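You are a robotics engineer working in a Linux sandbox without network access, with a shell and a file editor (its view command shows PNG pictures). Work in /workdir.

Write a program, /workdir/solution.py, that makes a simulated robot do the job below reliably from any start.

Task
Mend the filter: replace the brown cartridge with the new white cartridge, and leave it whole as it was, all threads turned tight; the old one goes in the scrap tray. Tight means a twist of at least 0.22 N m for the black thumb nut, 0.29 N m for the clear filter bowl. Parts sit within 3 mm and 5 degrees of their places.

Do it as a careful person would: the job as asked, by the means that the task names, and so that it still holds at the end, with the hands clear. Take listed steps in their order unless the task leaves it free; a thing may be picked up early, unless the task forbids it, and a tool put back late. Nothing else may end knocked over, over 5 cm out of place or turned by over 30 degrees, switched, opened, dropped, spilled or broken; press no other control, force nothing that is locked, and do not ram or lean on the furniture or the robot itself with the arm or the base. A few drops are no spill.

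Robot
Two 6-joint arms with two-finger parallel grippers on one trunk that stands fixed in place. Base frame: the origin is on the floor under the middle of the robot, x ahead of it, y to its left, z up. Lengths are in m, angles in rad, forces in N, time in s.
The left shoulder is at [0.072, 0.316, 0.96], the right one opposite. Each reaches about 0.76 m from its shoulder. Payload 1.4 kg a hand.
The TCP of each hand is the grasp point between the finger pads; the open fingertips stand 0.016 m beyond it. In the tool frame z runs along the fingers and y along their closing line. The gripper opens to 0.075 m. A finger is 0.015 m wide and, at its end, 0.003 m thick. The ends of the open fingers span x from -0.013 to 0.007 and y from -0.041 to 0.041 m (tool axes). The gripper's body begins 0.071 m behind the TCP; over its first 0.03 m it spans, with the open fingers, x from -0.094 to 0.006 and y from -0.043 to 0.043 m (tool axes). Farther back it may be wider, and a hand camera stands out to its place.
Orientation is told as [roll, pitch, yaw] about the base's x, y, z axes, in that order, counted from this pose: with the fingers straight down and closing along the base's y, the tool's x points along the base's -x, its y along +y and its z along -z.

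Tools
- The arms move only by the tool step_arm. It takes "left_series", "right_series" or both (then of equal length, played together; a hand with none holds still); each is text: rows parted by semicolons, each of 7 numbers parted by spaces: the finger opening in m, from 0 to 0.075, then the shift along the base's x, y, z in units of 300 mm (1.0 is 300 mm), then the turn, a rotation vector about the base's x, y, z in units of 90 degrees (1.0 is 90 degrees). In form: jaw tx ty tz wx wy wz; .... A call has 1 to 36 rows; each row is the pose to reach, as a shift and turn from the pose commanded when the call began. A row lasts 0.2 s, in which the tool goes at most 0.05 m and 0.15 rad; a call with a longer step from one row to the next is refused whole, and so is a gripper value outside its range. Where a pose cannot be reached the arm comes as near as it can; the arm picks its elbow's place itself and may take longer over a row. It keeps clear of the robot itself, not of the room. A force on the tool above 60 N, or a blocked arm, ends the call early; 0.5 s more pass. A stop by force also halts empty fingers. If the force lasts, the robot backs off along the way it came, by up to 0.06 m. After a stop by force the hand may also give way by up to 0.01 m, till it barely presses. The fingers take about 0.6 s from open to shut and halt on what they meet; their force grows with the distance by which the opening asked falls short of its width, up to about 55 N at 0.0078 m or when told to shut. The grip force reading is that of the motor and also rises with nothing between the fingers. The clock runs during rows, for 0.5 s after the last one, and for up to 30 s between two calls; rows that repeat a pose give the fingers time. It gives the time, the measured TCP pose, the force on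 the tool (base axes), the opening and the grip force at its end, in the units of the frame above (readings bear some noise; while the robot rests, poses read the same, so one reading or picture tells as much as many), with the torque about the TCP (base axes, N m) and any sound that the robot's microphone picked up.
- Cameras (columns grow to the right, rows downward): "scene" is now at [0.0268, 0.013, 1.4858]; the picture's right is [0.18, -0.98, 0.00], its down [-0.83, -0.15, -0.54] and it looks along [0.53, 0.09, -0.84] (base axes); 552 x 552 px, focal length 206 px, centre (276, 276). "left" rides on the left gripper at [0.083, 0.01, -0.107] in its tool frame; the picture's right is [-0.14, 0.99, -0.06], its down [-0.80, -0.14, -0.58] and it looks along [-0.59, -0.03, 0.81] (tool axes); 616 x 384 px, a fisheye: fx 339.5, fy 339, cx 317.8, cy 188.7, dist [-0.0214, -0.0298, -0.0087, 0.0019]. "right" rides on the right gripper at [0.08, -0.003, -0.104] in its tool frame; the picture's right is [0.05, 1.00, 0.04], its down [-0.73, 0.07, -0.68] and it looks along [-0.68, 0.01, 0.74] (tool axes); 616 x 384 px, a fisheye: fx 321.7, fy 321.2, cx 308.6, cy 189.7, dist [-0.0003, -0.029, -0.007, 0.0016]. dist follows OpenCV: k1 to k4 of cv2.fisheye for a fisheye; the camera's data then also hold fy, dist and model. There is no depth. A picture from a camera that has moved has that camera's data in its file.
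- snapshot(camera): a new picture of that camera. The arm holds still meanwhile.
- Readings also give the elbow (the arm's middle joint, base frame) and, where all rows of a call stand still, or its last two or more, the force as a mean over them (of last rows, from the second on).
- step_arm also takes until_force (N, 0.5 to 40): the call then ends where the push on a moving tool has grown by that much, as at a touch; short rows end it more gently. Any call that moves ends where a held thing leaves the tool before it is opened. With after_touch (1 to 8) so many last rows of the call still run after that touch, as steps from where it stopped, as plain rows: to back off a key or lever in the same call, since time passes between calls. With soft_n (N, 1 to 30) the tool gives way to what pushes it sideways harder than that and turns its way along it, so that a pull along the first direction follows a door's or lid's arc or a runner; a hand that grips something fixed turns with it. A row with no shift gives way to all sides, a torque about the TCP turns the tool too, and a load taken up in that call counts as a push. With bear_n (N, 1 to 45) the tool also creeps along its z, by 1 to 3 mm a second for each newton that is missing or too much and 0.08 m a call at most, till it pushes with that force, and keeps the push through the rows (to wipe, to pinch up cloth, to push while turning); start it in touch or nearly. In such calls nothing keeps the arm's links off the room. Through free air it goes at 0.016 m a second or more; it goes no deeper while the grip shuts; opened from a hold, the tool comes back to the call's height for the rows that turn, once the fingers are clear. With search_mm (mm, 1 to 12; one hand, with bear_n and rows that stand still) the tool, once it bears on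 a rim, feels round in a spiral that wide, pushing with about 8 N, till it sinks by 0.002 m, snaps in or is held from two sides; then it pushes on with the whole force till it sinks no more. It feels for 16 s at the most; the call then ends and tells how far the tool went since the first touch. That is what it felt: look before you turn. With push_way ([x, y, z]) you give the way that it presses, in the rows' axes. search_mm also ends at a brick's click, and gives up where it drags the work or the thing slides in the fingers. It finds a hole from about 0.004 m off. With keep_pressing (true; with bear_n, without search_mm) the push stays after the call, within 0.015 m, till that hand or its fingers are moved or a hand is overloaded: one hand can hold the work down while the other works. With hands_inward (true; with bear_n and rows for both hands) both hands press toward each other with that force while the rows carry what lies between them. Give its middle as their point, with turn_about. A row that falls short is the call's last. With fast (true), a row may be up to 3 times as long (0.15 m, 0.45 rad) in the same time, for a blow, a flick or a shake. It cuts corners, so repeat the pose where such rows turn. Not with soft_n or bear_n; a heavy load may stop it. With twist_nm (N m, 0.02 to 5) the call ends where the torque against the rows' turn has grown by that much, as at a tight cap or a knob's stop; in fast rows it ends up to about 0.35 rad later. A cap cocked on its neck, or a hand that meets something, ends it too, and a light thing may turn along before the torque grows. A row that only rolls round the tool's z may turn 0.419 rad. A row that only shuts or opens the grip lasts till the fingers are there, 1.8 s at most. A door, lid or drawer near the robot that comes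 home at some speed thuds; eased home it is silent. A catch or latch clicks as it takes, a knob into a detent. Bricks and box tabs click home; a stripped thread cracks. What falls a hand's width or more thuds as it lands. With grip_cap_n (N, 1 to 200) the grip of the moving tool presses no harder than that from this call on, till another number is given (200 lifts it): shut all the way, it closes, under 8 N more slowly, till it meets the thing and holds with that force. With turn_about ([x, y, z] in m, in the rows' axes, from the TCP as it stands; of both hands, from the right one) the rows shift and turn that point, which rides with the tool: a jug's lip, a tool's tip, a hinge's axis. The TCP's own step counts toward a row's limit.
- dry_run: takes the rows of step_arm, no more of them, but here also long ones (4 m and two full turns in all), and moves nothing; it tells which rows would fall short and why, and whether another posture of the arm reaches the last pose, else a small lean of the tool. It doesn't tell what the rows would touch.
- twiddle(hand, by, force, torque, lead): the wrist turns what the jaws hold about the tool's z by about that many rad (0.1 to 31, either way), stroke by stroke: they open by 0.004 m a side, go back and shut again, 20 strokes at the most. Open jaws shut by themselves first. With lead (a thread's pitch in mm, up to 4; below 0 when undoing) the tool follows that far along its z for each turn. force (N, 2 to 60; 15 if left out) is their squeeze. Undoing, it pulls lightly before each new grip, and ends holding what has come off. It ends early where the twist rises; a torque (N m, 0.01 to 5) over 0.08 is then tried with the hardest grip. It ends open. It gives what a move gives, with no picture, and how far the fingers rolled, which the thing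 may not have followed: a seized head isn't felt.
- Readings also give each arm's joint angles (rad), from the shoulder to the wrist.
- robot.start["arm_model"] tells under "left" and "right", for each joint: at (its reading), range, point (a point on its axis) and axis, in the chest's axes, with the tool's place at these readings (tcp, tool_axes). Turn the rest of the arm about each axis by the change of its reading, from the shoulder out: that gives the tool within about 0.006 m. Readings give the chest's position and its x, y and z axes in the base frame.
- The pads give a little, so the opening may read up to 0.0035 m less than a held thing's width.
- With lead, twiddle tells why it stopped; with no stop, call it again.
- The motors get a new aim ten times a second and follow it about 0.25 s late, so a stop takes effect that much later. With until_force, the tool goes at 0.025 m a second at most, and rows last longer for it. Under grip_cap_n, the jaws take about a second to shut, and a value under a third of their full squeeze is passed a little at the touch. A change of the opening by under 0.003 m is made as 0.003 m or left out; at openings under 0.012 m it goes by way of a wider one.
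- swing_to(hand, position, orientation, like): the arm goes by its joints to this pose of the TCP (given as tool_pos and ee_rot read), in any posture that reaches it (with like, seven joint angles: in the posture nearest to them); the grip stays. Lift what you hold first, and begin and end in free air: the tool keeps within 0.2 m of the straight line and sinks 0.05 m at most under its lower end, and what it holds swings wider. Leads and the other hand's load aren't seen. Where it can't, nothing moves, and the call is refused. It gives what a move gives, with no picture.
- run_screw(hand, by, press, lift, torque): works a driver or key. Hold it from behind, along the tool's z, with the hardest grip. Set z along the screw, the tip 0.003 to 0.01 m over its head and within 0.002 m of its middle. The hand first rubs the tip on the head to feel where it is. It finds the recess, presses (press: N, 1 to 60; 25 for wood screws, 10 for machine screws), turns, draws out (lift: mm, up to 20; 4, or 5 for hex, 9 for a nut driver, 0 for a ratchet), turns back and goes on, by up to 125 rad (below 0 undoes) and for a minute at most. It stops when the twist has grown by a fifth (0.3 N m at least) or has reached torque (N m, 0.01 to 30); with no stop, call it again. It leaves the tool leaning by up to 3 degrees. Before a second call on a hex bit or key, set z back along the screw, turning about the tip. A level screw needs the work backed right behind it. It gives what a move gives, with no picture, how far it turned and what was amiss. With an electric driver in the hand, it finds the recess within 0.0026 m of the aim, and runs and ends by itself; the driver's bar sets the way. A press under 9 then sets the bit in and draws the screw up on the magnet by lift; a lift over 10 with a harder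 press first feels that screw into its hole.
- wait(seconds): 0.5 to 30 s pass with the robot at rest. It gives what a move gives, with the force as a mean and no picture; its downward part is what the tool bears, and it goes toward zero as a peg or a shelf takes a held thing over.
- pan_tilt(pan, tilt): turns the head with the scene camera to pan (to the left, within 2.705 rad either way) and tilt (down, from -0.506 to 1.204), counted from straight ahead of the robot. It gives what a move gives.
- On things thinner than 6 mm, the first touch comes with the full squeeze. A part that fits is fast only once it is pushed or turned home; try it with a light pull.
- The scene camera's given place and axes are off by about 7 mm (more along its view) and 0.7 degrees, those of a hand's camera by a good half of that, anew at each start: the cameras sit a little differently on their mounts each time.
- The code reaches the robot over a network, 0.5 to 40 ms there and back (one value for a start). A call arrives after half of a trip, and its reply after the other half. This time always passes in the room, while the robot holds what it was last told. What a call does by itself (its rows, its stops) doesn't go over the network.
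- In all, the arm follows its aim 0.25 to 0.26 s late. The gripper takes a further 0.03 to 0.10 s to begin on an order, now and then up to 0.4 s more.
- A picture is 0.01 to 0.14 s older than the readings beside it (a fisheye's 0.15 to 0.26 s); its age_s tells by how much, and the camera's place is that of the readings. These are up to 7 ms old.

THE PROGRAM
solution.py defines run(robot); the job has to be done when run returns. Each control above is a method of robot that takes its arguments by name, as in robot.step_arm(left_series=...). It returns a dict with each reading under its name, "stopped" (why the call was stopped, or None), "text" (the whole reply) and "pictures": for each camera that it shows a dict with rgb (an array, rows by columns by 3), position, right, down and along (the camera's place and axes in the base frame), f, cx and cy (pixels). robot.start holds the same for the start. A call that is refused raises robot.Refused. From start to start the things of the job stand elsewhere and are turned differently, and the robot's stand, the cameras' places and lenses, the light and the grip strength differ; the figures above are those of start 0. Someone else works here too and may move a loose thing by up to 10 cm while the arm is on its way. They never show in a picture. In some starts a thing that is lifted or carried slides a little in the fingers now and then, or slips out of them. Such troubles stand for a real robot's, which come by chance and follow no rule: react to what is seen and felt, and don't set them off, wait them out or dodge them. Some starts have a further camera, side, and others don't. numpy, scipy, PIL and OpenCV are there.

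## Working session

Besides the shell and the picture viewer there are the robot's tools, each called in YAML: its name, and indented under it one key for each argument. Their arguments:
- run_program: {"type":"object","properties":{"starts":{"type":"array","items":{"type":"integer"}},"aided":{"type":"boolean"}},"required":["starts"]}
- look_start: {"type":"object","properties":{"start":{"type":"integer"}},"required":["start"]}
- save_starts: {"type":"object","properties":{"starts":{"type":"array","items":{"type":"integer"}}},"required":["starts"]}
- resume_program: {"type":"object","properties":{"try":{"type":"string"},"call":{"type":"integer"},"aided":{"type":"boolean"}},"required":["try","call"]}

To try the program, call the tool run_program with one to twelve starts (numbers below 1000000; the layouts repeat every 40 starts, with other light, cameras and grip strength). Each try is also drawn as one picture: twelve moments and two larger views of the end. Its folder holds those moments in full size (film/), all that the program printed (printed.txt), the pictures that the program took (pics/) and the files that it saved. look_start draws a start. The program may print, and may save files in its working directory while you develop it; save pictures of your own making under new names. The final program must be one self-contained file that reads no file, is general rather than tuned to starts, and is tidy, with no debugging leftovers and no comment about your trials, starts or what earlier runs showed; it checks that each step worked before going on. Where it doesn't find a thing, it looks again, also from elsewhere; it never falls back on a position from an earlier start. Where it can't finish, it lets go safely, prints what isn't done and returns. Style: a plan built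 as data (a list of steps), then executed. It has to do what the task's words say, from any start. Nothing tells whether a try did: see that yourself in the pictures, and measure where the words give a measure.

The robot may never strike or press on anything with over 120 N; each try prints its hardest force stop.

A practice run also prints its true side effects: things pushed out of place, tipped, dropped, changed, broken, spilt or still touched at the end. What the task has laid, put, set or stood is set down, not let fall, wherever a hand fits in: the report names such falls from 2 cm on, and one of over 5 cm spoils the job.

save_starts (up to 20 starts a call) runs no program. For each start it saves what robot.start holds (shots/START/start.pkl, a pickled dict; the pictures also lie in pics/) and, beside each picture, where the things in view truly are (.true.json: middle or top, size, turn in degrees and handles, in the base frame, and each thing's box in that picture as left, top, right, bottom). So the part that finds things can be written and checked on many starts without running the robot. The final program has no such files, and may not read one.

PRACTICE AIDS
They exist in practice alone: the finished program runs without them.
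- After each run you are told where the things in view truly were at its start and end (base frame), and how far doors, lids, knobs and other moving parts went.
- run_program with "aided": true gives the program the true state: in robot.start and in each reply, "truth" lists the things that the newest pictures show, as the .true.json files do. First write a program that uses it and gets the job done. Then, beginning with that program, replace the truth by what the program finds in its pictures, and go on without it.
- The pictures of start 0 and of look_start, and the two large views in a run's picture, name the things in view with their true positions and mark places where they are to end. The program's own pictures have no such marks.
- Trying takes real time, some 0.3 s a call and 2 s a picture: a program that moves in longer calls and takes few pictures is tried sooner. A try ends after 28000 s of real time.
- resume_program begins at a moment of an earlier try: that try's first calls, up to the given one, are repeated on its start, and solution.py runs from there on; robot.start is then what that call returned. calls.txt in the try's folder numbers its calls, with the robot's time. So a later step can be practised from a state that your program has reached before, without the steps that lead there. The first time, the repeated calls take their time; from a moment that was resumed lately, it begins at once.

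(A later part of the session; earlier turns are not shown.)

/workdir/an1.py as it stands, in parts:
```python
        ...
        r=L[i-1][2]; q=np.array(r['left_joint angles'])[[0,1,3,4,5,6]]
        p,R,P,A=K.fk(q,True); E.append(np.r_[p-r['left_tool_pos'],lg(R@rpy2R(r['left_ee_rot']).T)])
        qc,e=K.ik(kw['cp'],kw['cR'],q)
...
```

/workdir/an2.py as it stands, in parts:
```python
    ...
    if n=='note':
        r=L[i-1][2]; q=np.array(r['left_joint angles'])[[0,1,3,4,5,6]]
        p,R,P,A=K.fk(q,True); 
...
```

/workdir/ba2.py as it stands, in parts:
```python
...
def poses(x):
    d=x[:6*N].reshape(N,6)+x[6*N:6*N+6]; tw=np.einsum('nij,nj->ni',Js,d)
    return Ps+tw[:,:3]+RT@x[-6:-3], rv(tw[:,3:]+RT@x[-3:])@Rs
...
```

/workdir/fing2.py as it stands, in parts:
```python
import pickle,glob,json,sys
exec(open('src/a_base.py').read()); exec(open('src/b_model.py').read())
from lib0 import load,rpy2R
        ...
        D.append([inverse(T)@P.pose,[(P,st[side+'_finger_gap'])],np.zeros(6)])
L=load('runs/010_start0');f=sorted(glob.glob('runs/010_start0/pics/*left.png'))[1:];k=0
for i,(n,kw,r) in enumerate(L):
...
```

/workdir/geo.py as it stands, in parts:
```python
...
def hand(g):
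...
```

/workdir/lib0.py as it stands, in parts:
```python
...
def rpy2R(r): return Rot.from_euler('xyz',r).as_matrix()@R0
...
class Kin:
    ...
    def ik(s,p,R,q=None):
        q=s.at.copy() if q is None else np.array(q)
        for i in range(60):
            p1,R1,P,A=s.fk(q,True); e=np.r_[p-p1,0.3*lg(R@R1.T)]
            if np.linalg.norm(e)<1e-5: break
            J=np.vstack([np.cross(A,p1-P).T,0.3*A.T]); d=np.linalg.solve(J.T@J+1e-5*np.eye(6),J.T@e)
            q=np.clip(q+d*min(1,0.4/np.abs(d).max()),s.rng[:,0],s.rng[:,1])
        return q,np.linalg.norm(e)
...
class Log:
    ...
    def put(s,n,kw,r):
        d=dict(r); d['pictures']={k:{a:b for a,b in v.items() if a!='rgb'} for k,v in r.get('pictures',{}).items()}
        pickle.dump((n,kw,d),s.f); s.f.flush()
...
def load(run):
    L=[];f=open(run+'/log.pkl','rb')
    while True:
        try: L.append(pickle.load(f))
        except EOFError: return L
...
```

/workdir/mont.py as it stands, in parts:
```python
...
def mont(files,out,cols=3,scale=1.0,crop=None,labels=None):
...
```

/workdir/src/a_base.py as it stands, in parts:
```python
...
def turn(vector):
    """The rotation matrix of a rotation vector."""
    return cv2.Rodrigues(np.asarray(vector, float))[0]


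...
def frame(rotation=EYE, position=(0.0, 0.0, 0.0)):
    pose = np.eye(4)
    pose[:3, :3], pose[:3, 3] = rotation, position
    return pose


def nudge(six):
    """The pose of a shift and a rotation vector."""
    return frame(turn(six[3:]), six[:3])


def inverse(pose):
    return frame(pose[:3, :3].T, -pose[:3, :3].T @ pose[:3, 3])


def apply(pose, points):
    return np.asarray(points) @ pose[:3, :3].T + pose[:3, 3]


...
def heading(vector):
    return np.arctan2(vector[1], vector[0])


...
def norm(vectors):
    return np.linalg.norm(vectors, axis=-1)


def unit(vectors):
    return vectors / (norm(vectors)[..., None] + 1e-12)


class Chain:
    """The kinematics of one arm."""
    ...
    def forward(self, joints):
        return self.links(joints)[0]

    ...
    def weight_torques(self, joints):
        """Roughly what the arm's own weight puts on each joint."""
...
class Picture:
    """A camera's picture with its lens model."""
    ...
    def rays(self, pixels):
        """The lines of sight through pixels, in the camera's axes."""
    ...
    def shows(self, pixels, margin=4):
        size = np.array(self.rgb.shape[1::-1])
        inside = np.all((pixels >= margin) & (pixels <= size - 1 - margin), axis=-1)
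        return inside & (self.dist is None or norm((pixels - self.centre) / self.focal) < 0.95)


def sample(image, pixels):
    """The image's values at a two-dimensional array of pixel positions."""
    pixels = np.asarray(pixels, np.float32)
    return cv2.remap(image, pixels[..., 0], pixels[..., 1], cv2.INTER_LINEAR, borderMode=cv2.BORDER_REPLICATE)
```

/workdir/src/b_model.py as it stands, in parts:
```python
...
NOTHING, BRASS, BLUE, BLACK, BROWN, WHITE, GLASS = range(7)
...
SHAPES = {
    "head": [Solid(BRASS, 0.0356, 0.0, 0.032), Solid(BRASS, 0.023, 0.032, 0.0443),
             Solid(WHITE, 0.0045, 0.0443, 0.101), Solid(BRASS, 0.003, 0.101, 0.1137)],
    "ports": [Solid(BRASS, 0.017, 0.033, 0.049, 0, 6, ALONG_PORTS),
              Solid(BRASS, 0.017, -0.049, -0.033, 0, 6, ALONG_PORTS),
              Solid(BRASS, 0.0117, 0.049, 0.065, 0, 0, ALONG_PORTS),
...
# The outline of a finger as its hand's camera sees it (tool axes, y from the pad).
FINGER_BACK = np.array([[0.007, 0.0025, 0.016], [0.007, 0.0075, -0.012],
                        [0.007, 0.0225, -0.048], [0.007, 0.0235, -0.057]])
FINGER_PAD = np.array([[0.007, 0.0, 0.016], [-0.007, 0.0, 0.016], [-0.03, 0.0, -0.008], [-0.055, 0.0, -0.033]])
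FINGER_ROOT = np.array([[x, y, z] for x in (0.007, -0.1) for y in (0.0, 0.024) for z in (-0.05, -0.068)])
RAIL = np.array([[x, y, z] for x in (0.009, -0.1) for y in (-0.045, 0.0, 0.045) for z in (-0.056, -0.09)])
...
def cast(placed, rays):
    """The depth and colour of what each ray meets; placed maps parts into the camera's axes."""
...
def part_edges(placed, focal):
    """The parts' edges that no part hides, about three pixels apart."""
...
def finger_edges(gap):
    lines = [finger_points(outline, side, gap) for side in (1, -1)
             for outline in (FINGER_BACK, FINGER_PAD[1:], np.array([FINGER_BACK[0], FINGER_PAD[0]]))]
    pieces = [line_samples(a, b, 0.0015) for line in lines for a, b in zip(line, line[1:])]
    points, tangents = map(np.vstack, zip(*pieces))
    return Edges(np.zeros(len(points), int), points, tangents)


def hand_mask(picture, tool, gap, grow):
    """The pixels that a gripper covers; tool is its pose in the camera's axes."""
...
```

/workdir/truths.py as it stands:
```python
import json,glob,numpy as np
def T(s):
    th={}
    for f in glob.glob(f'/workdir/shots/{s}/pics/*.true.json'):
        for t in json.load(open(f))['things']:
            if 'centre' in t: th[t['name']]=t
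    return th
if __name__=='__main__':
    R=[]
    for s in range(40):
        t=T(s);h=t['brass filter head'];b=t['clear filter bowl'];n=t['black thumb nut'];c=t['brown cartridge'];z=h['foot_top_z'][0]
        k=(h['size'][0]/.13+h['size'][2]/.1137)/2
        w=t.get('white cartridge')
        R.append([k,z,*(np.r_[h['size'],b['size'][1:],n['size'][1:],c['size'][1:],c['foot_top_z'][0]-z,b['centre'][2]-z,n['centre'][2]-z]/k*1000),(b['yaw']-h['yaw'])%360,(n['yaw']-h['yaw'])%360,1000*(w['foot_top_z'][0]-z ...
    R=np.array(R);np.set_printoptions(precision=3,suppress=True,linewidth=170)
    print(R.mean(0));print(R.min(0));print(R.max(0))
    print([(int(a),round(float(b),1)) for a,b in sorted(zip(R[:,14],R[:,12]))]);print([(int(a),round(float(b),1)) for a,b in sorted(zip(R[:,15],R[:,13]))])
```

View /workdir/v/a.png

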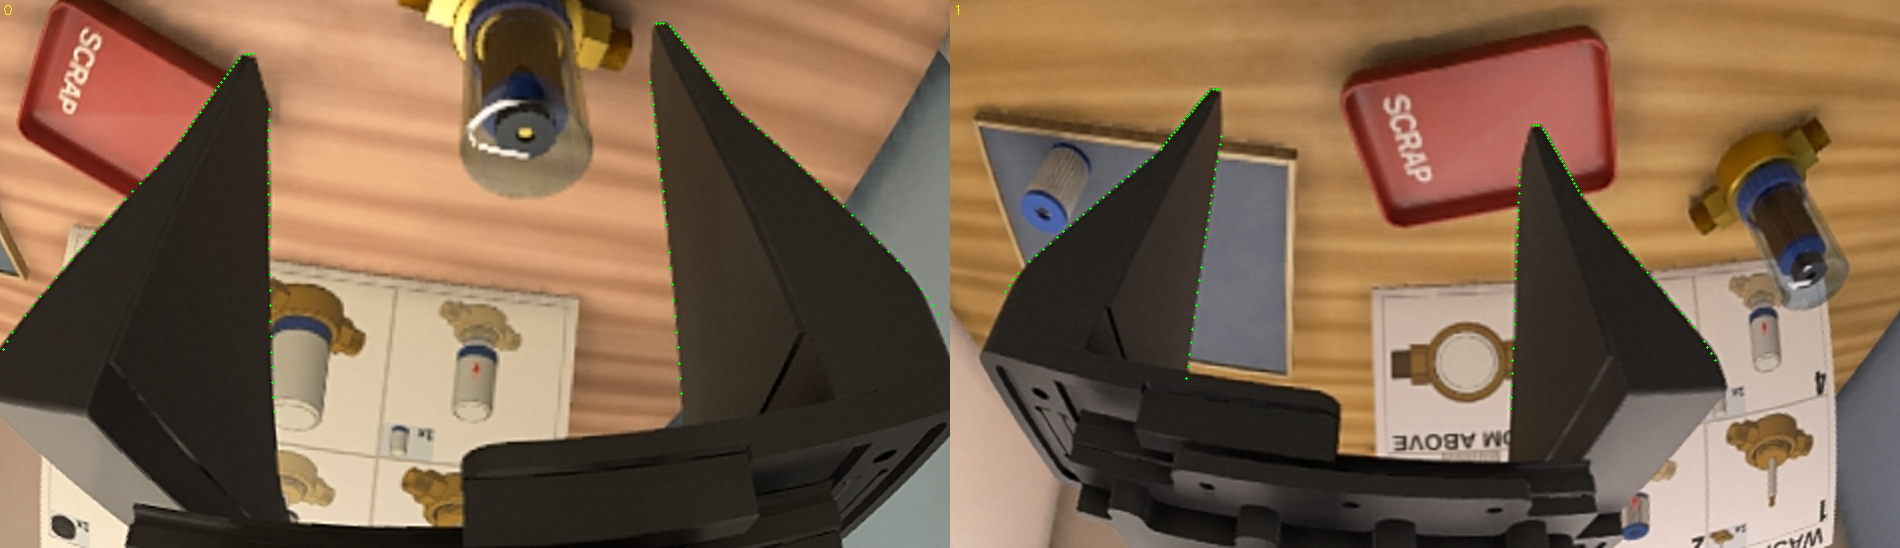

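```bash
cd /workdir/src; python3 - <<'E'
s=open('b_model.py').read()
a=s.index('FINGER_BACK =');b=s.index('FINGER_ROOT')
s=s[:a]+'''FINGER_BACK = np.array([[0.0055, 0.0029, 0.0165], [0.0058, 0.0075, -0.0109],
                        [0.0063, 0.0230, -0.0489], [0.0064, 0.0244, -0.0565]])
FINGER_PAD = np.array([[0.0055, 0.0, 0.0165], [-0.0055, 0.0, 0.0165],
                       [-0.0263, 0.0005, -0.0075], [-0.0491, 0.0023, -0.0325]])
'''+s[b:]
open('b_model.py','w').write(s)
E
cat > c_belief.py <<'E'
# --------------------------------------------------------------------------
# What is known of the arms and the parts: one Kalman filter over all of it
# --------------------------------------------------------------------------

# How a real arm may differ from its readings: a first guess and its spread.
ARM_ERRORS = {
    "zero": (0.0, [0.015, 0.02, 0.025, 0.04, 0.03, 0.04]),
    "sag": (0.0, [1e-6, 0.002, 0.003, 0.02, 0.02, 1e-6]),
    "backlash": ([0.002, 0.0, 0.0, 0.002, 0.002, 0.004], 0.002),
    "wrist": (0.0, [0.002] * 3 + [0.015] * 3),
    "mount": (0.0, [0.0025, 0.0025, 0.0055, 0.004, 0.004, 0.004]),
    "play": (0.0, [0.0015, 0.0015, 0.002, 0.003, 0.002, 0.003]),
}

Posture = namedtuple("Posture", "joints sense gap")  # sense: the way that each joint last moved


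def seat(six):
    """A part's pose from its shift, its lean about x and y, and its yaw."""
    return frame(turn([six[3], six[4], 0]) @ turn(UP * six[5]), six[:3])


def unseat(pose):
    axis = np.cross(UP, pose[:3, 2])
    lean = unit(axis) * np.arctan2(norm(axis), pose[2, 2])
    return np.r_[pose[:3, 3], lean[:2], heading(turn(-lean) @ pose[:3, 0])]


class Belief:
    """Each part hangs on a parent: the table, another part or a hand."""

    def __init__(self, chains):
        self.chains = chains
        self.postures, self.mounts, self.slots = {}, {}, {}
        self.parents = {name: "table" for name in SHAPES if name != "ports"}
        sizes = {"table": 1, "size": 1, **{name: 6 for name in self.parents},
                 **{(side, error): 6 for side in chains for error in ARM_ERRORS}}
        for (key, size), end in zip(sizes.items(), np.cumsum(list(sizes.values()))):
            self.slots[key] = np.arange(end - size, end)
        self.mean, self.cov = np.zeros(end), np.zeros((end, end))
        self.reset("table", 0.74, 0.01)
        self.reset("size", 1.0, 0.03)
        for side in chains:
            for error, (mean, spread) in ARM_ERRORS.items():
                self.reset((side, error), mean, spread)

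    def get(self, key, state=None):
        return (self.mean if state is None else state)[self.slots[key]]

    @property
    def table(self):
        return self.get("table")[0]

    @property
    def size(self):
        return self.get("size")[0]

    def reset(self, key, mean, spread, which=slice(None)):
        slot = self.slots[key][which]
        self.mean[slot] = mean
        self.cov[slot, :] = self.cov[:, slot] = 0
        self.cov[slot, slot] = np.square(spread)

    def loosen(self, key, spread):
        self.cov[self.slots[key], self.slots[key]] += np.square(spread)

    def put(self, name, parent, mean, spread):
        self.parents[name] = parent
        self.reset(name, mean, spread)

    def moved(self, side, posture):
        """Take new readings; the play that was seen at the last ones fades with the way."""
        if side in self.postures:
            way = np.abs(posture.joints - self.postures[side].joints)
            kept = np.exp(-0.01 - way / 0.6 - way.max() / 2)
            slot = self.slots[side, "play"]
            self.mean[slot] *= kept
            self.cov[slot, :] *= kept[:, None]
            self.cov[:, slot] *= kept
            self.loosen((side, "play"), ARM_ERRORS["play"][1] * np.sqrt(1 - kept ** 2))
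        self.postures[side] = posture

    def tool(self, side, state=None, joints=None, sense=None):
        """Where a tool truly is at its readings, or would be at others."""
        chain = self.chains[side]
        joints = self.postures[side].joints if joints is None else joints
        sense = self.postures[side].sense if sense is None else sense
        zero, sag, backlash, wrist, _, play = (self.get((side, error), state) for error in ARM_ERRORS)
        true = joints + zero + sag * chain.weight_torques(joints) - backlash * sense + play
        return chain.forward(true) @ nudge(wrist)

    def camera(self, side, state=None):
        return self.tool(side, state) @ self.mount(side, state)

    def mount(self, side, state=None):
        return self.mounts[side] @ nudge(self.get((side, "mount"), state))

    def pose(self, name, state=None):
        """The pose of a part, or of the frame that a parent gives to its parts."""
        if name == "table":
            return frame(EYE, UP * self.get("table", state))
        if name in self.chains:
            return self.tool(name, state) @ frame(FINGERS_DOWN)
        name = "head" if name == "ports" else name
        parent, six = self.parents[name], self.get(name, state)
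        if parent in self.parents:
            six[:3] *= self.get("size", state)
        return self.pose(parent, state) @ seat(six)

    def point(self, name, height=0.0):
        """The point on a part's axis at a nominal height over its foot."""
        return apply(self.pose(name), UP * height * self.size)

    def lineage(self, name):
        """The slots on which a pose depends."""
        if name in self.chains:
            return {(name, error) for error in ARM_ERRORS}
        name = "head" if name == "ports" else name
        return {"table"} if name == "table" else {name, "size"} | self.lineage(self.parents[name])

    def slope(self, function, keys, state):
        """A function's value and its derivative by the state."""
        value = function(state)
        slope = np.zeros(value.shape + state.shape)
        for index in np.concatenate([self.slots[key] for key in keys]):
            near = state.copy()
            near[index] += 1e-6
            slope[..., index] = (function(near) - value) / 1e-6
        return value, slope

    def hang(self, name, parent):
        """Give a part a new parent, leaving it where it is."""
        def relative(state):
            return unseat(inverse(self.pose(parent, state)) @ self.pose(name, state))

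        value, slope = self.slope(relative, self.lineage(name) | self.lineage(parent), self.mean)
        change = np.eye(len(self.mean))
        change[self.slots[name]] = slope
        self.mean[self.slots[name]], self.parents[name] = value, parent
        self.cov = change @ self.cov @ change.T

    def posterior(self, state, slopes, errors, weights):
        """Mean and covariance, given measurements that were linearised at state."""
        weighted = slopes.T * weights
        cov = np.linalg.solve(np.eye(len(state)) + self.cov @ weighted @ slopes, self.cov)
        return self.mean + cov @ weighted @ (errors + slopes @ (state - self.mean)), (cov + cov.T) / 2

    def measure(self, function, keys, measured, spread):
        value, slope = self.slope(function, keys, self.mean)
        weights = np.ones(len(value)) / np.square(spread)
        self.mean, self.cov = self.posterior(self.mean, slope, measured - value, weights)


E
cat > d_sight.py <<'E'
# --------------------------------------------------------------------------
# Fitting the shapes' edges to a hand camera's picture
# --------------------------------------------------------------------------

BLUENESS = np.array([-0.6, -0.4, 1.0], np.float32)
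DARKNESS = np.array([-0.35, -0.45, -0.2], np.float32)
ANY, BLUER, DARKER = range(3)  # what changes across an edge, along its normal

Fit = namedtuple("Fit", "score mean cov count")


def edge_response(kind, across, along):
    """How much the tone's gradients across and along an edge look like its kind, 0 to 1."""
    if kind == ANY:
        strength = norm(across) - norm(along)
    else:
        channel = BLUENESS if kind == BLUER else DARKNESS
        strength = (2.5 if kind == BLUER else 1.5) * (across @ channel - np.abs(along @ channel))
    strength = np.maximum(strength, 0) ** 2
    return strength / (strength + 0.05 ** 2)


class Outline:
    """The edges that the camera should see, as a function of the belief's state."""

    def __init__(self, belief, picture, side, names, state):
        self.picture, self.state = picture, state
        gap = belief.postures[side].gap

        def placed(at):
            if not names:
                return inverse(belief.mount(side, at))[None]
            back, size = inverse(belief.camera(side, at)), frame(EYE * belief.get("size", at))
            return np.array([back @ belief.pose(name, at) @ size for name in names])

        keys = belief.lineage(side).union(*map(belief.lineage, names)) if names else [(side, "mount")]
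        poses, slopes = belief.slope(placed, keys, state)
        parts = dict(zip(names, poses))
        edges = part_edges(parts, picture.focal[0]) if names else finger_edges(gap)
        points = np.c_[edges.points, np.ones(len(edges.points))]
        seen = np.einsum("nij,nj->ni", poses[edges.owner, :3], points)
        tangents = np.einsum("nij,nj->ni", poses[edges.owner, :3, :3], edges.tangents)
        pixels = picture.pixels(seen)
        run = picture.pixels(seen + 1e-3 * tangents) - pixels
        normals = unit(run)[:, ::-1] * [1, -1]
        keep = picture.shows(pixels) & (seen[:, 2] > 0.02)
        ahead, behind = pixels + 1.5 * normals, pixels - 1.5 * normals
        if names:
            hidden = hand_mask(picture, inverse(belief.mount(side, state)), gap, 3)
            keep &= sample(hidden.astype(np.float32), pixels[None])[0] < 0.5
            ahead, behind = (cast(parts, picture.rays(at))[1] for at in (ahead, behind))
            blue = (ahead == BLUE) * 1 - (behind == BLUE)
            dark = np.isin(ahead, (BLACK, BROWN)) * 1 - np.isin(behind, (BLACK, BROWN))
            worth = np.where(ahead == behind, 0.4, 1.0)
        else:
            hidden = hand_mask(picture, poses[0], gap, 0)
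            inside = cv2.GaussianBlur(hidden.astype(np.float32), (0, 0), 2)
            dark = np.sign(sample(inside, ahead[None]) - sample(inside, behind[None]))[0]
            blue, worth, hidden = 0 * dark, np.abs(dark), hidden & False
        normals *= np.where(np.where(blue != 0, blue, dark) < 0, -1, 1)[:, None]
        worth = worth * np.minimum(1, norm(run) * norm(seen) / (1e-3 * picture.focal[0]))
        self.hidden, self.owner = hidden, edges.owner[keep]
        self.kinds = np.where(blue != 0, BLUER, np.where(dark != 0, DARKER, ANY))[keep]
        self.seen, self.normals, self.worth = seen[keep], normals[keep], worth[keep]
        self.motion = np.einsum("nijs,nj->nis", slopes[self.owner, :3], points[keep])
        lens = np.stack([picture.pixels(self.seen + 1e-5 * axis) - pixels[keep] for axis in EYE], -1) / 1e-5
        self.flow = lens @ self.motion

    def pixels(self, state):
        return self.picture.pixels(self.seen + self.motion @ (state - self.state))

    def shifts(self, reach, count):
        """The best few shifts of the whole outline over the picture."""
        pixels = self.pixels(self.state).round().astype(int)
        low, high = np.maximum(pixels.min(0) - reach, 0), pixels.max(0) + reach + 1
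        window = np.s_[low[1]:high[1], low[0]:high[0]]
        down, right = np.gradient(cv2.GaussianBlur(self.picture.tone[window], (0, 0), 0.8), axis=(0, 1))
        octants = np.round(heading(self.normals.T) * 8 / np.pi).astype(int) % np.where(self.kinds == ANY, 8, 16)
        total = np.zeros((2 * reach + 1, 2 * reach + 1), np.float32)
        for kind, octant in set(zip(self.kinds, octants)):
            cos, sin = np.float32([np.cos(octant * np.pi / 8), np.sin(octant * np.pi / 8)])
            response = edge_response(kind, cos * right + sin * down, cos * down - sin * right)
            response[self.hidden[window]] = 0.15
            response = np.pad(cv2.dilate(response, np.ones((3, 3))), reach, constant_values=0.15)
            for i in np.flatnonzero((self.kinds == kind) & (octants == octant)):
                x, y = pixels[i] - low
                total += response[y:y + 2 * reach + 1, x:x + 2 * reach + 1] * self.worth[i] * (1 + (kind != ANY))
        total = cv2.GaussianBlur(total, (0, 0), 1.0)
        peaks = np.argwhere(total == cv2.dilate(total, np.ones((9, 9))))
        return peaks[np.argsort(-total[tuple(peaks.T)])[:count], ::-1] - reach

    def match(self, state, slack):
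        """How far each edge lies from the picture's, in pixels, and how well that one suits it."""
        steps = np.arange(-2.5 * slack - 2, 2.5 * slack + 2.1, 0.5)
        lines = self.pixels(state)[:, None] + steps[:, None] * self.normals[:, None]
        aside = (self.normals[:, ::-1] * [1, -1])[:, None]
        before, middle, after = (sample(self.picture.tone, lines + k * aside) for k in (-1, 0, 1))
        tone = (before + middle + after) / 3
        across, along = 2 * np.gradient(tone, axis=1), (after - before) / 2
        suits = np.zeros(across.shape[:2])
        for kind in (ANY, BLUER, DARKER):
            suits[self.kinds == kind] = edge_response(kind, across[self.kinds == kind], along[self.kinds == kind])
        contrast = cv2.GaussianBlur(norm(across * np.exp(tone)), (5, 1), 1.0)
        rise, fall = contrast[:, 1:-1] - contrast[:, :-2], contrast[:, 1:-1] - contrast[:, 2:]
        appeal = suits[:, 1:-1] * contrast[:, 1:-1] ** 0.3 * ((rise >= 0) & (fall > 0))
        rows, best = np.arange(len(appeal)), (appeal * np.exp(-0.5 * (steps[1:-1] / (1.5 * slack)) ** 2)).argmax(1)
        rise, fall = rise[rows, best], fall[rows, best]
        errors = steps[best + 1] + 0.25 * np.clip((rise - fall) / (rise + fall + 1e-9), -1, 1)
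        return errors, suits[rows, best + 1] * (appeal[rows, best] > 0)

    def refine(self, belief, state, slacks):
        slopes = np.einsum("ni,nis->ns", self.normals, self.flow)
        for slack in slacks:
            errors, suits = self.match(state, slack)
            trust = self.worth * suits / (1 + (errors / slack) ** 2) ** 2
            state, cov = belief.posterior(state, slopes, errors, trust / max(slack, 1.5) ** 2)
        score = (self.worth * suits * np.exp(-0.5 * errors ** 2)).sum() / self.worth.sum()
        return Fit(score, state, cov, self.worth.sum())


def fit_outline(belief, picture, side, names, tries=3):
    """The belief that explains the picture best; without names, the fingers are fitted."""
    outline = Outline(belief, picture, side, names, belief.mean)
    best = Fit(0.0, belief.mean, belief.cov, outline.worth.sum())
    if best.count < 10:
        return best
    flow = outline.flow.mean(0)
    doubt = np.sqrt(np.linalg.eigvalsh(flow @ belief.cov @ flow.T).max())
    for shift in outline.shifts(int(np.clip(4 * doubt, 5, 220)), tries):
        state = belief.posterior(belief.mean, flow, shift, np.ones(2))[0]
        for slacks in ((3, 3, 2, 2, 1.5), (1.5, 1, 1, 0.8, 0.8)):
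            near = Outline(belief, picture, side, names, state)
            if near.worth.sum() < max(10, 0.4 * outline.worth.sum()):
                break
            fit = near.refine(belief, state, slacks)
            state = fit.mean
        else:
            best = max(best, fit, key=lambda each: each.score)
    return best


E
cd ..; cat > dev.py <<'E'
import pickle,glob,json,sys,time,os
for _f in sorted(glob.glob('/workdir/src/[a-y]_*.py')): exec(compile(open(_f).read(),_f,'exec'))
from lib0 import load,rpy2R
from mont import mont,plot
from truths import T as TRUE
np.set_printoptions(precision=4,suppress=True,linewidth=170)
def draw(belief,P,side,names,state=None,k=3,half=None):
    o=Outline(belief,P,side,names,belief.mean if state is None else state);u=o.pixels(o.state)
    im=cv2.resize((255*(P.rgb[...,::-1]/255)**.75).astype('uint8'),None,fx=k,fy=k,interpolation=cv2.INTER_CUBIC)
    for p,kd in zip(u,o.kinds): cv2.circle(im,(int(p[0]*k+k/2),int(p[1]*k+k/2)),1,[(0,255,0),(0,255,255),(0,0,255)][kd],-1)
    if half:
        c=((u.min(0)+u.max(0))/2*k).astype(int) if len(u) else np.array([308*k,192*k]); im=np.pad(im,((half*k,)*2,(half*k,)*2,(0,0)))[c[1]:c[1]+2*half*k,c[0]:c[0]+2*half*k]
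    return im
E
cat > t1.py <<'E'
from dev import *
run=sys.argv[1];s=int(run.split('start')[1])
L=load(run);st=L[0][2];B=Belief({k:Chain(st,k) for k in('left','right')});h=TRUE(s%40)['brass filter head']
B.mounts['left']=inverse(frame(rpy2R(st['left_ee_rot']),st['left_tool_pos']))@Picture(dict(st['pictures']['left'],rgb=np.zeros((4,4,3)))).pose
B.put('head','table',[*h['centre'][:2],0,0,0,np.radians(h['yaw'])],[.01,.01,0,0,0,.1])
B.put('old','head',[0,0,.0443,0,0,0],[.0005,.0005,0,0,0,0]);B.put('nut','head',[0,0,.103,0,0,0],[0,0,.001,0,0,0]);B.put('bowl','head',[0,0,.0338,0,0,0],[0,0,.001,0,0,0])
f=sorted(glob.glob(run+'/pics/*left.png'))[1:];k=0;ims=[];N=['head','ports','old','nut','bowl']
from lib0 import Kin
K=Kin(st,'left')
for i,(n,kw,r) in enumerate(L):
    if n=='note':
        q=np.array(L[i-1][2]['left_joint angles'])[JOINTS];qc=K.ik(kw['cp'],kw['cR'],q)[0]
        B.moved('left',Posture(q,np.sign(qc-q),.075));P=Picture(dict(L[i+1][2]['pictures']['left'],rgb=cv2.imread(f[k])[...,::-1]));t=time.time()
        if k<2: ft=fit_outline(B,P,'left',[]);B.mean,B.cov=ft.mean,ft.cov;print('fingers',ft.score,B.get(('left','mount')))
        rel=lambda:apply(inverse(B.tool('left')),B.point('head',.11))
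        r0=rel();ft=fit_outline(B,P,'left',N);B.mean,B.cov=ft.mean,ft.cov
        if k<10 or k%5==0:print(k,'%.2f %d %.1fs'%(ft.score,ft.count,time.time()-t),(rel()-r0)*1000,B.get('head')[[0,1,5]],'%.4f %.3f'%(B.table,B.size))
        ims.append(draw(B,P,'left',N,half=80));k+=1
print(h)
for e in ARM_ERRORS: print(e,B.get(('left',e)),np.sqrt(np.diag(B.cov))[B.slots['left',e]])
mont(ims[:3]+ims[-5:],'v/a.png',4)
E
python3 t1.py runs/007_start3
```

```text
fingers 0.9132743711946508 [ 0.0029  0.0008  0.0122 -0.0011  0.0025  0.0046]
0 0.62 506 0.5s [-0.7125  0.0606  3.1983] [ 0.446   0.2414 -1.9498] 0.7403 1.001
fingers 0.9057446380462697 [ 0.0029  0.0007  0.0122 -0.0015  0.0024  0.0053]
1 0.57 489 0.4s [-1.1196 -1.5333 -0.3791] [ 0.4477  0.2409 -1.9487] 0.7412 1.001
2 0.61 546 0.2s [-0.402  -0.699  -0.1048] [ 0.4481  0.2408 -1.9467] 0.7405 1.000
3 0.58 263 0.4s [-1.7306  3.8401 -0.9795] [ 0.4479  0.2401 -1.8986] 0.7393 0.997
4 0.63 451 0.2s [ 2.3794 -1.4893 -0.5812] [ 0.4493  0.2396 -1.8964] 0.7376 0.991
5 0.63 287 0.2s [-0.2483 -0.1539 -0.0125] [ 0.4491  0.2397 -1.8959] 0.7379 0.992
6 0.59 446 0.2s [1.2662 0.4986 0.2859] [ 0.4508  0.2394 -1.8978] 0.7372 0.989
7 0.55 130 0.2s [-2.3221  0.1174  0.0998] [ 0.4493  0.2395 -1.8991] 0.7366 0.991
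8 0.64 486 0.2s [0.7071 0.4976 0.2132] [ 0.4491  0.2395 -1.8997] 0.7366 0.991
9 0.61 433 0.2s [ 0.5024  0.0402 -0.1767] [ 0.4492  0.2395 -1.899 ] 0.7370 0.990
10 0.56 166 0.1s [-0.2633 -0.0316 -0.0117] [ 0.4492  0.2396 -1.9003] 0.7373 0.990
15 0.59 68 0.1s [-0.729   1.0622  0.1552] [ 0.4489  0.2397 -1.8986] 0.7373 0.990
20 0.58 489 0.2s [0.0669 0.8119 0.4374] [ 0.4494  0.2396 -1.8945] 0.7373 0.992
25 0.58 381 0.2s [1.1414 0.8874 0.4771] [ 0.4497  0.2394 -1.8955] 0.7359 0.995
30 0.61 411 0.2s [-0.7984 -0.7475 -0.3206] [ 0.4493  0.2397 -1.8926] 0.7368 0.995
35 0.62 185 0.1s [-0.4906  0.4471 -0.3014] [ 0.4491  0.2397 -1.8923] 0.7369 0.994
{'name': 'brass filter head', 'centre': [0.442, 0.244, 0.797], 'size': [0.129, 0.071, 0.113], 'yaw': -109.0, 'tilt': 0, 'foot_top_z': [0.74, 0.853], 'box': [272, 85, 392, 179]}
zero [-0.0022 -0.0004  0.0007 -0.0296 -0.0089  0.064 ] [0.0128 0.0084 0.0137 0.0073 0.0014 0.0139]
sag [0.     0.0004 0.0005 0.0135 0.0216 0.    ] [0.     0.0006 0.0024 0.0071 0.0147 0.    ]
backlash [0.0022 0.0006 0.0007 0.0021 0.0021 0.0048] [0.0003 0.0006 0.0005 0.0006 0.0004 0.0011]
wrist [ 0.0008 -0.0004 -0.0019  0.0031  0.0034 -0.0083] [0.0004 0.0006 0.0015 0.0024 0.0026 0.0134]
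mount [ 0.0029  0.0007  0.0122 -0.0015  0.0029  0.0051] [0.0005 0.0002 0.0002 0.0023 0.0034 0.0017]
play [-0.0002  0.0002 -0.0007 -0.0015  0.0006 -0.0002] [0.0011 0.0012 0.0015 0.0018 0.0014 0.0028]/workdir/t1.py:20: RuntimeWarning: invalid value encountered in sqrt
  for e in ARM_ERRORS: print(e,B.get(('left',e)),np.sqrt(np.diag(B.cov))[B.slots['left',e]])
```

View /workdir/v/a.png

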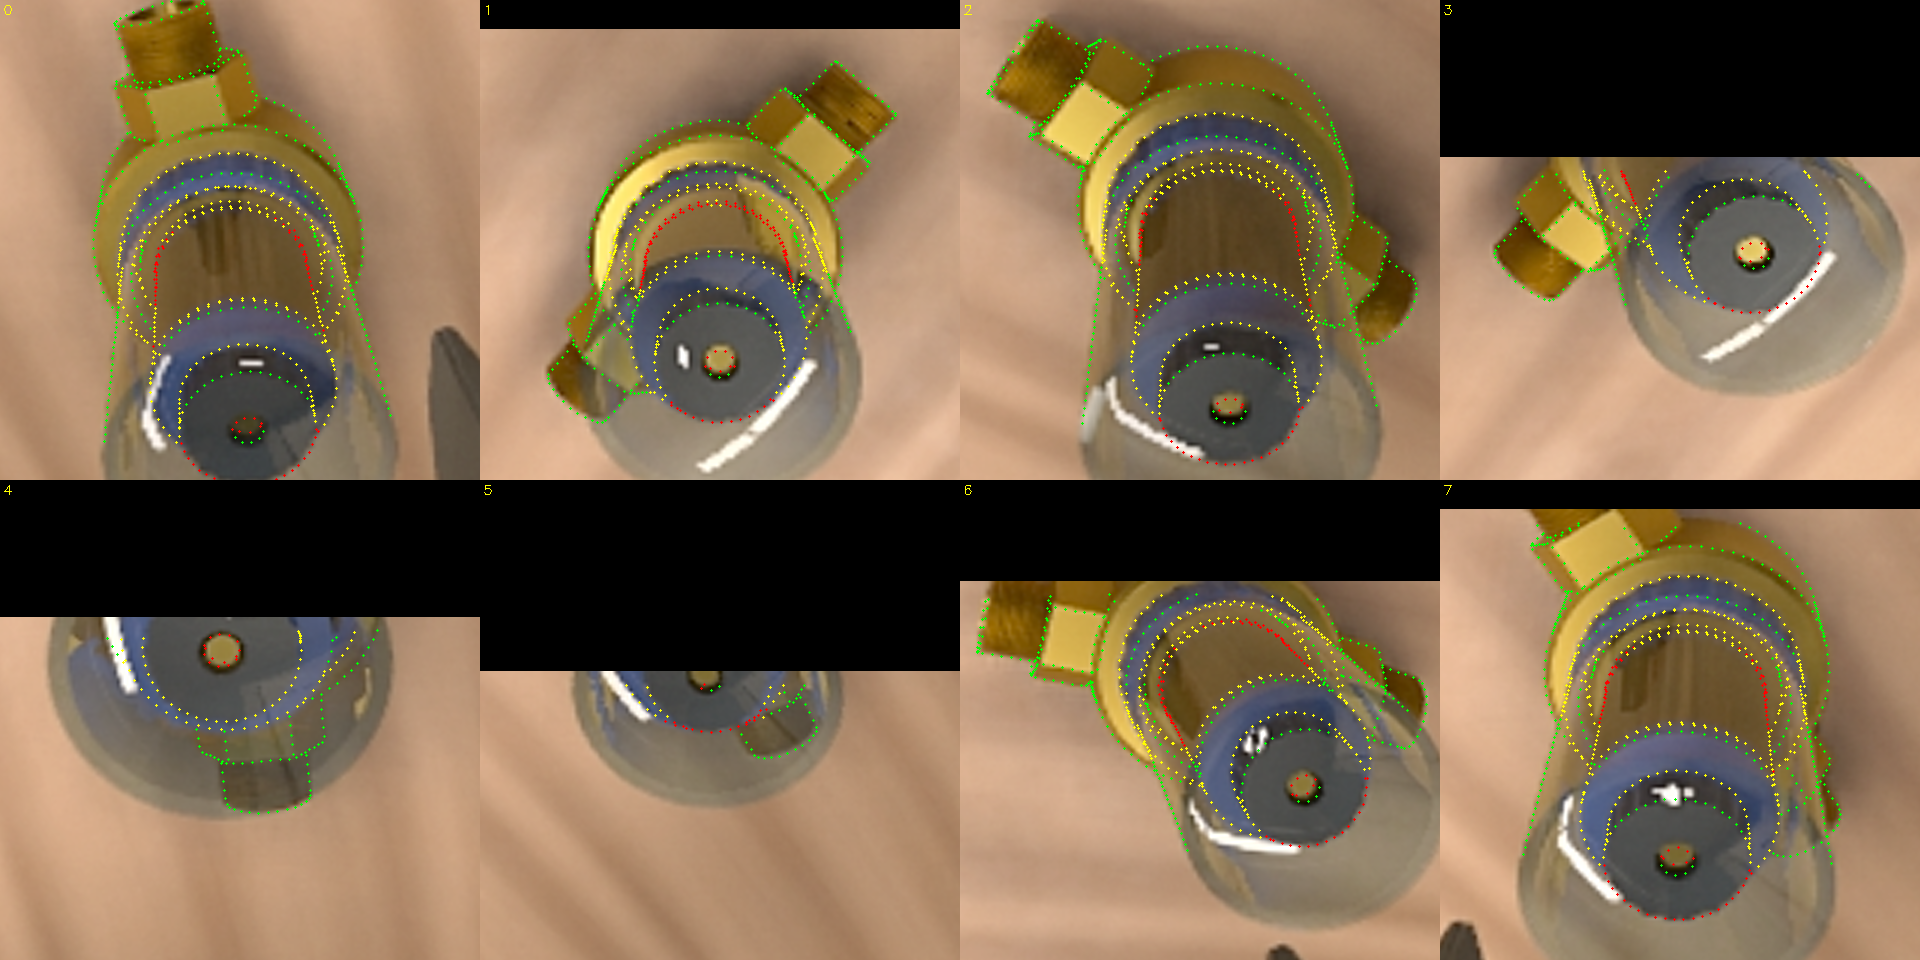

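```bash
cd /workdir && ls && cat src/a_base.py
```

```text
an1.py
an2.py
ba.py
ba2.py
dev.py
e1.py
fing.py
fing2.py
geo.py
lib0.py
mont.py
pics
runs
shots
solution.py
src
start0
summ.py
t1.py
top.py
truths.py
v
from collections import namedtuple

import cv2
import numpy as np
from scipy.spatial.transform import Rotation

UP = np.array([0.0, 0.0, 1.0])
EYE = np.eye(3)
FINGERS_DOWN = np.diag([-1.0, 1.0, -1.0])
JOINTS = [0, 1, 3, 4, 5, 6]  # the readings list one joint that does not move
OPEN = 0.075


class Trouble(Exception):
    """A step did not have the effect that it should have."""


# --------------------------------------------------------------------------
# Geometry
# --------------------------------------------------------------------------

def turn(vector):
    """The rotation matrix of a rotation vector."""
    return cv2.Rodrigues(np.asarray(vector, float))[0]


def turn_vector(matrix):
    return Rotation.from_matrix(matrix).as_rotvec()


def frame(rotation=EYE, position=(0.0, 0.0, 0.0)):
    pose = np.eye(4)
    pose[:3, :3], pose[:3, 3] = rotation, position
    return pose


def nudge(six):
    """The pose of a shift and a rotation vector."""
    return frame(turn(six[3:]), six[:3])


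def inverse(pose):
    return frame(pose[:3, :3].T, -pose[:3, :3].T @ pose[:3, 3])


def apply(pose, points):
    return np.asarray(points) @ pose[:3, :3].T + pose[:3, 3]


def shifted(pose, shift):
    return frame(pose[:3, :3], pose[:3, 3] + shift)


def spun(pose, centre, angle):
    """The pose turned about the upright line through centre."""
    rotation = turn(UP * angle)
    return frame(rotation, centre - rotation @ centre) @ pose


def pointing(yaw, pitch=0.0):
    """Tool axes with the fingers down, then tipped outward by pitch, then yawed."""
    return turn(UP * yaw) @ turn([0, -pitch, 0]) @ FINGERS_DOWN


def heading(vector):
    return np.arctan2(vector[1], vector[0])


def wrapped(angle, period=2 * np.pi):
    return (angle + period / 2) % period - period / 2


def norm(vectors):
    return np.linalg.norm(vectors, axis=-1)


def unit(vectors):
    return vectors / (norm(vectors)[..., None] + 1e-12)


class Chain:
    """The kinematics of one arm."""

    def __init__(self, start, side):
        model, chest = start["arm_model"][side], np.array(start["chest position"])
        self.at = np.array(model["at"])[JOINTS]
        self.low, self.high = np.array(model["range"])[JOINTS].T
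        self.points = np.array(model["point"])[JOINTS] + chest
        self.axes = unit(np.array(model["axis"])[JOINTS])
        self.tool = frame(turn(turn_vector(np.array(model["tool_axes"]).T)), model["tcp"] + chest)
        self.base = self.points[0]

    def links(self, joints):
        """The tool pose, and a point on and the direction of each joint's axis."""
        rotation, shift = EYE, np.zeros(3)
        points, axes = np.empty((6, 3)), np.empty((6, 3))
        for i in range(6):
            points[i], axes[i] = rotation @ self.points[i] + shift, rotation @ self.axes[i]
            rotation = rotation @ turn(self.axes[i] * (joints[i] - self.at[i]))
            shift = points[i] - rotation @ self.points[i]
        return frame(rotation, shift) @ self.tool, points, axes

    def forward(self, joints):
        return self.links(joints)[0]

    def jacobian(self, joints):
        pose, points, axes = self.links(joints)
        return np.vstack([np.cross(axes, pose[:3, 3] - points).T, axes.T])

    def weight_torques(self, joints):
        """Roughly what the arm's own weight puts on each joint."""
        pose, points, axes = self.links(joints)
        lever = np.cross(axes, UP)
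        masses = [(1.0, points[2], 2), (1.2, points[3], 3), (0.9, apply(pose, [-0.044, 0, -0.12]), 5)]
        return sum(9.8 * mass * ((at - points) * lever).sum(1) * (np.arange(6) < borne_by)
                   for mass, at, borne_by in masses)


class Picture:
    """A camera's picture with its lens model."""

    def __init__(self, data):
        self.rgb = np.asarray(data["rgb"], np.float32)
        axes = np.array([data["right"], data["down"], data["along"]]).T
        self.pose = frame(turn(turn_vector(axes)), data["position"])
        self.focal = np.array([data["f"], data.get("fy", data["f"])])
        self.centre = np.array([data["cx"], data["cy"]]) - 0.5
        self.dist = data["dist"] if data.get("model") == "fisheye" else None
        self.tone = cv2.GaussianBlur(np.log(self.rgb + 25), (0, 0), 0.7)

    def _stretch(self, angle):
        return 1 + sum(k * angle ** (2 * i + 2) for i, k in enumerate(self.dist))

    def pixels(self, points):
        """Where points, given in the camera's axes, show."""
        if self.dist is None:
            return self.centre + self.focal * points[..., :2] / np.maximum(points[..., 2:], 1e-3)
        off_axis = norm(points[..., :2]) + 1e-12
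        angle = np.minimum(np.arctan2(off_axis, points[..., 2]), 1.4)
        return self.centre + self.focal * points[..., :2] * (angle * self._stretch(angle) / off_axis)[..., None]

    def rays(self, pixels):
        """The lines of sight through pixels, in the camera's axes."""
        flat = (np.asarray(pixels, float) - self.centre) / self.focal
        radius = norm(flat) + 1e-12
        angle = np.arctan(radius)
        if self.dist is not None:
            for _ in range(8):
                angle = np.minimum(radius / self._stretch(angle), 1.4)
        return np.concatenate([flat * (np.sin(angle) / radius)[..., None], np.cos(angle)[..., None]], -1)

    def shows(self, pixels, margin=4):
        size = np.array(self.rgb.shape[1::-1])
        inside = np.all((pixels >= margin) & (pixels <= size - 1 - margin), axis=-1)
        return inside & (self.dist is None or norm((pixels - self.centre) / self.focal) < 0.95)


def sample(image, pixels):
    """The image's values at a two-dimensional array of pixel positions."""
    pixels = np.asarray(pixels, np.float32)
    return cv2.remap(image, pixels[..., 0], pixels[..., 1], cv2.INTER_LINEAR, borderMode=cv2.BORDER_REPLICATE)
```

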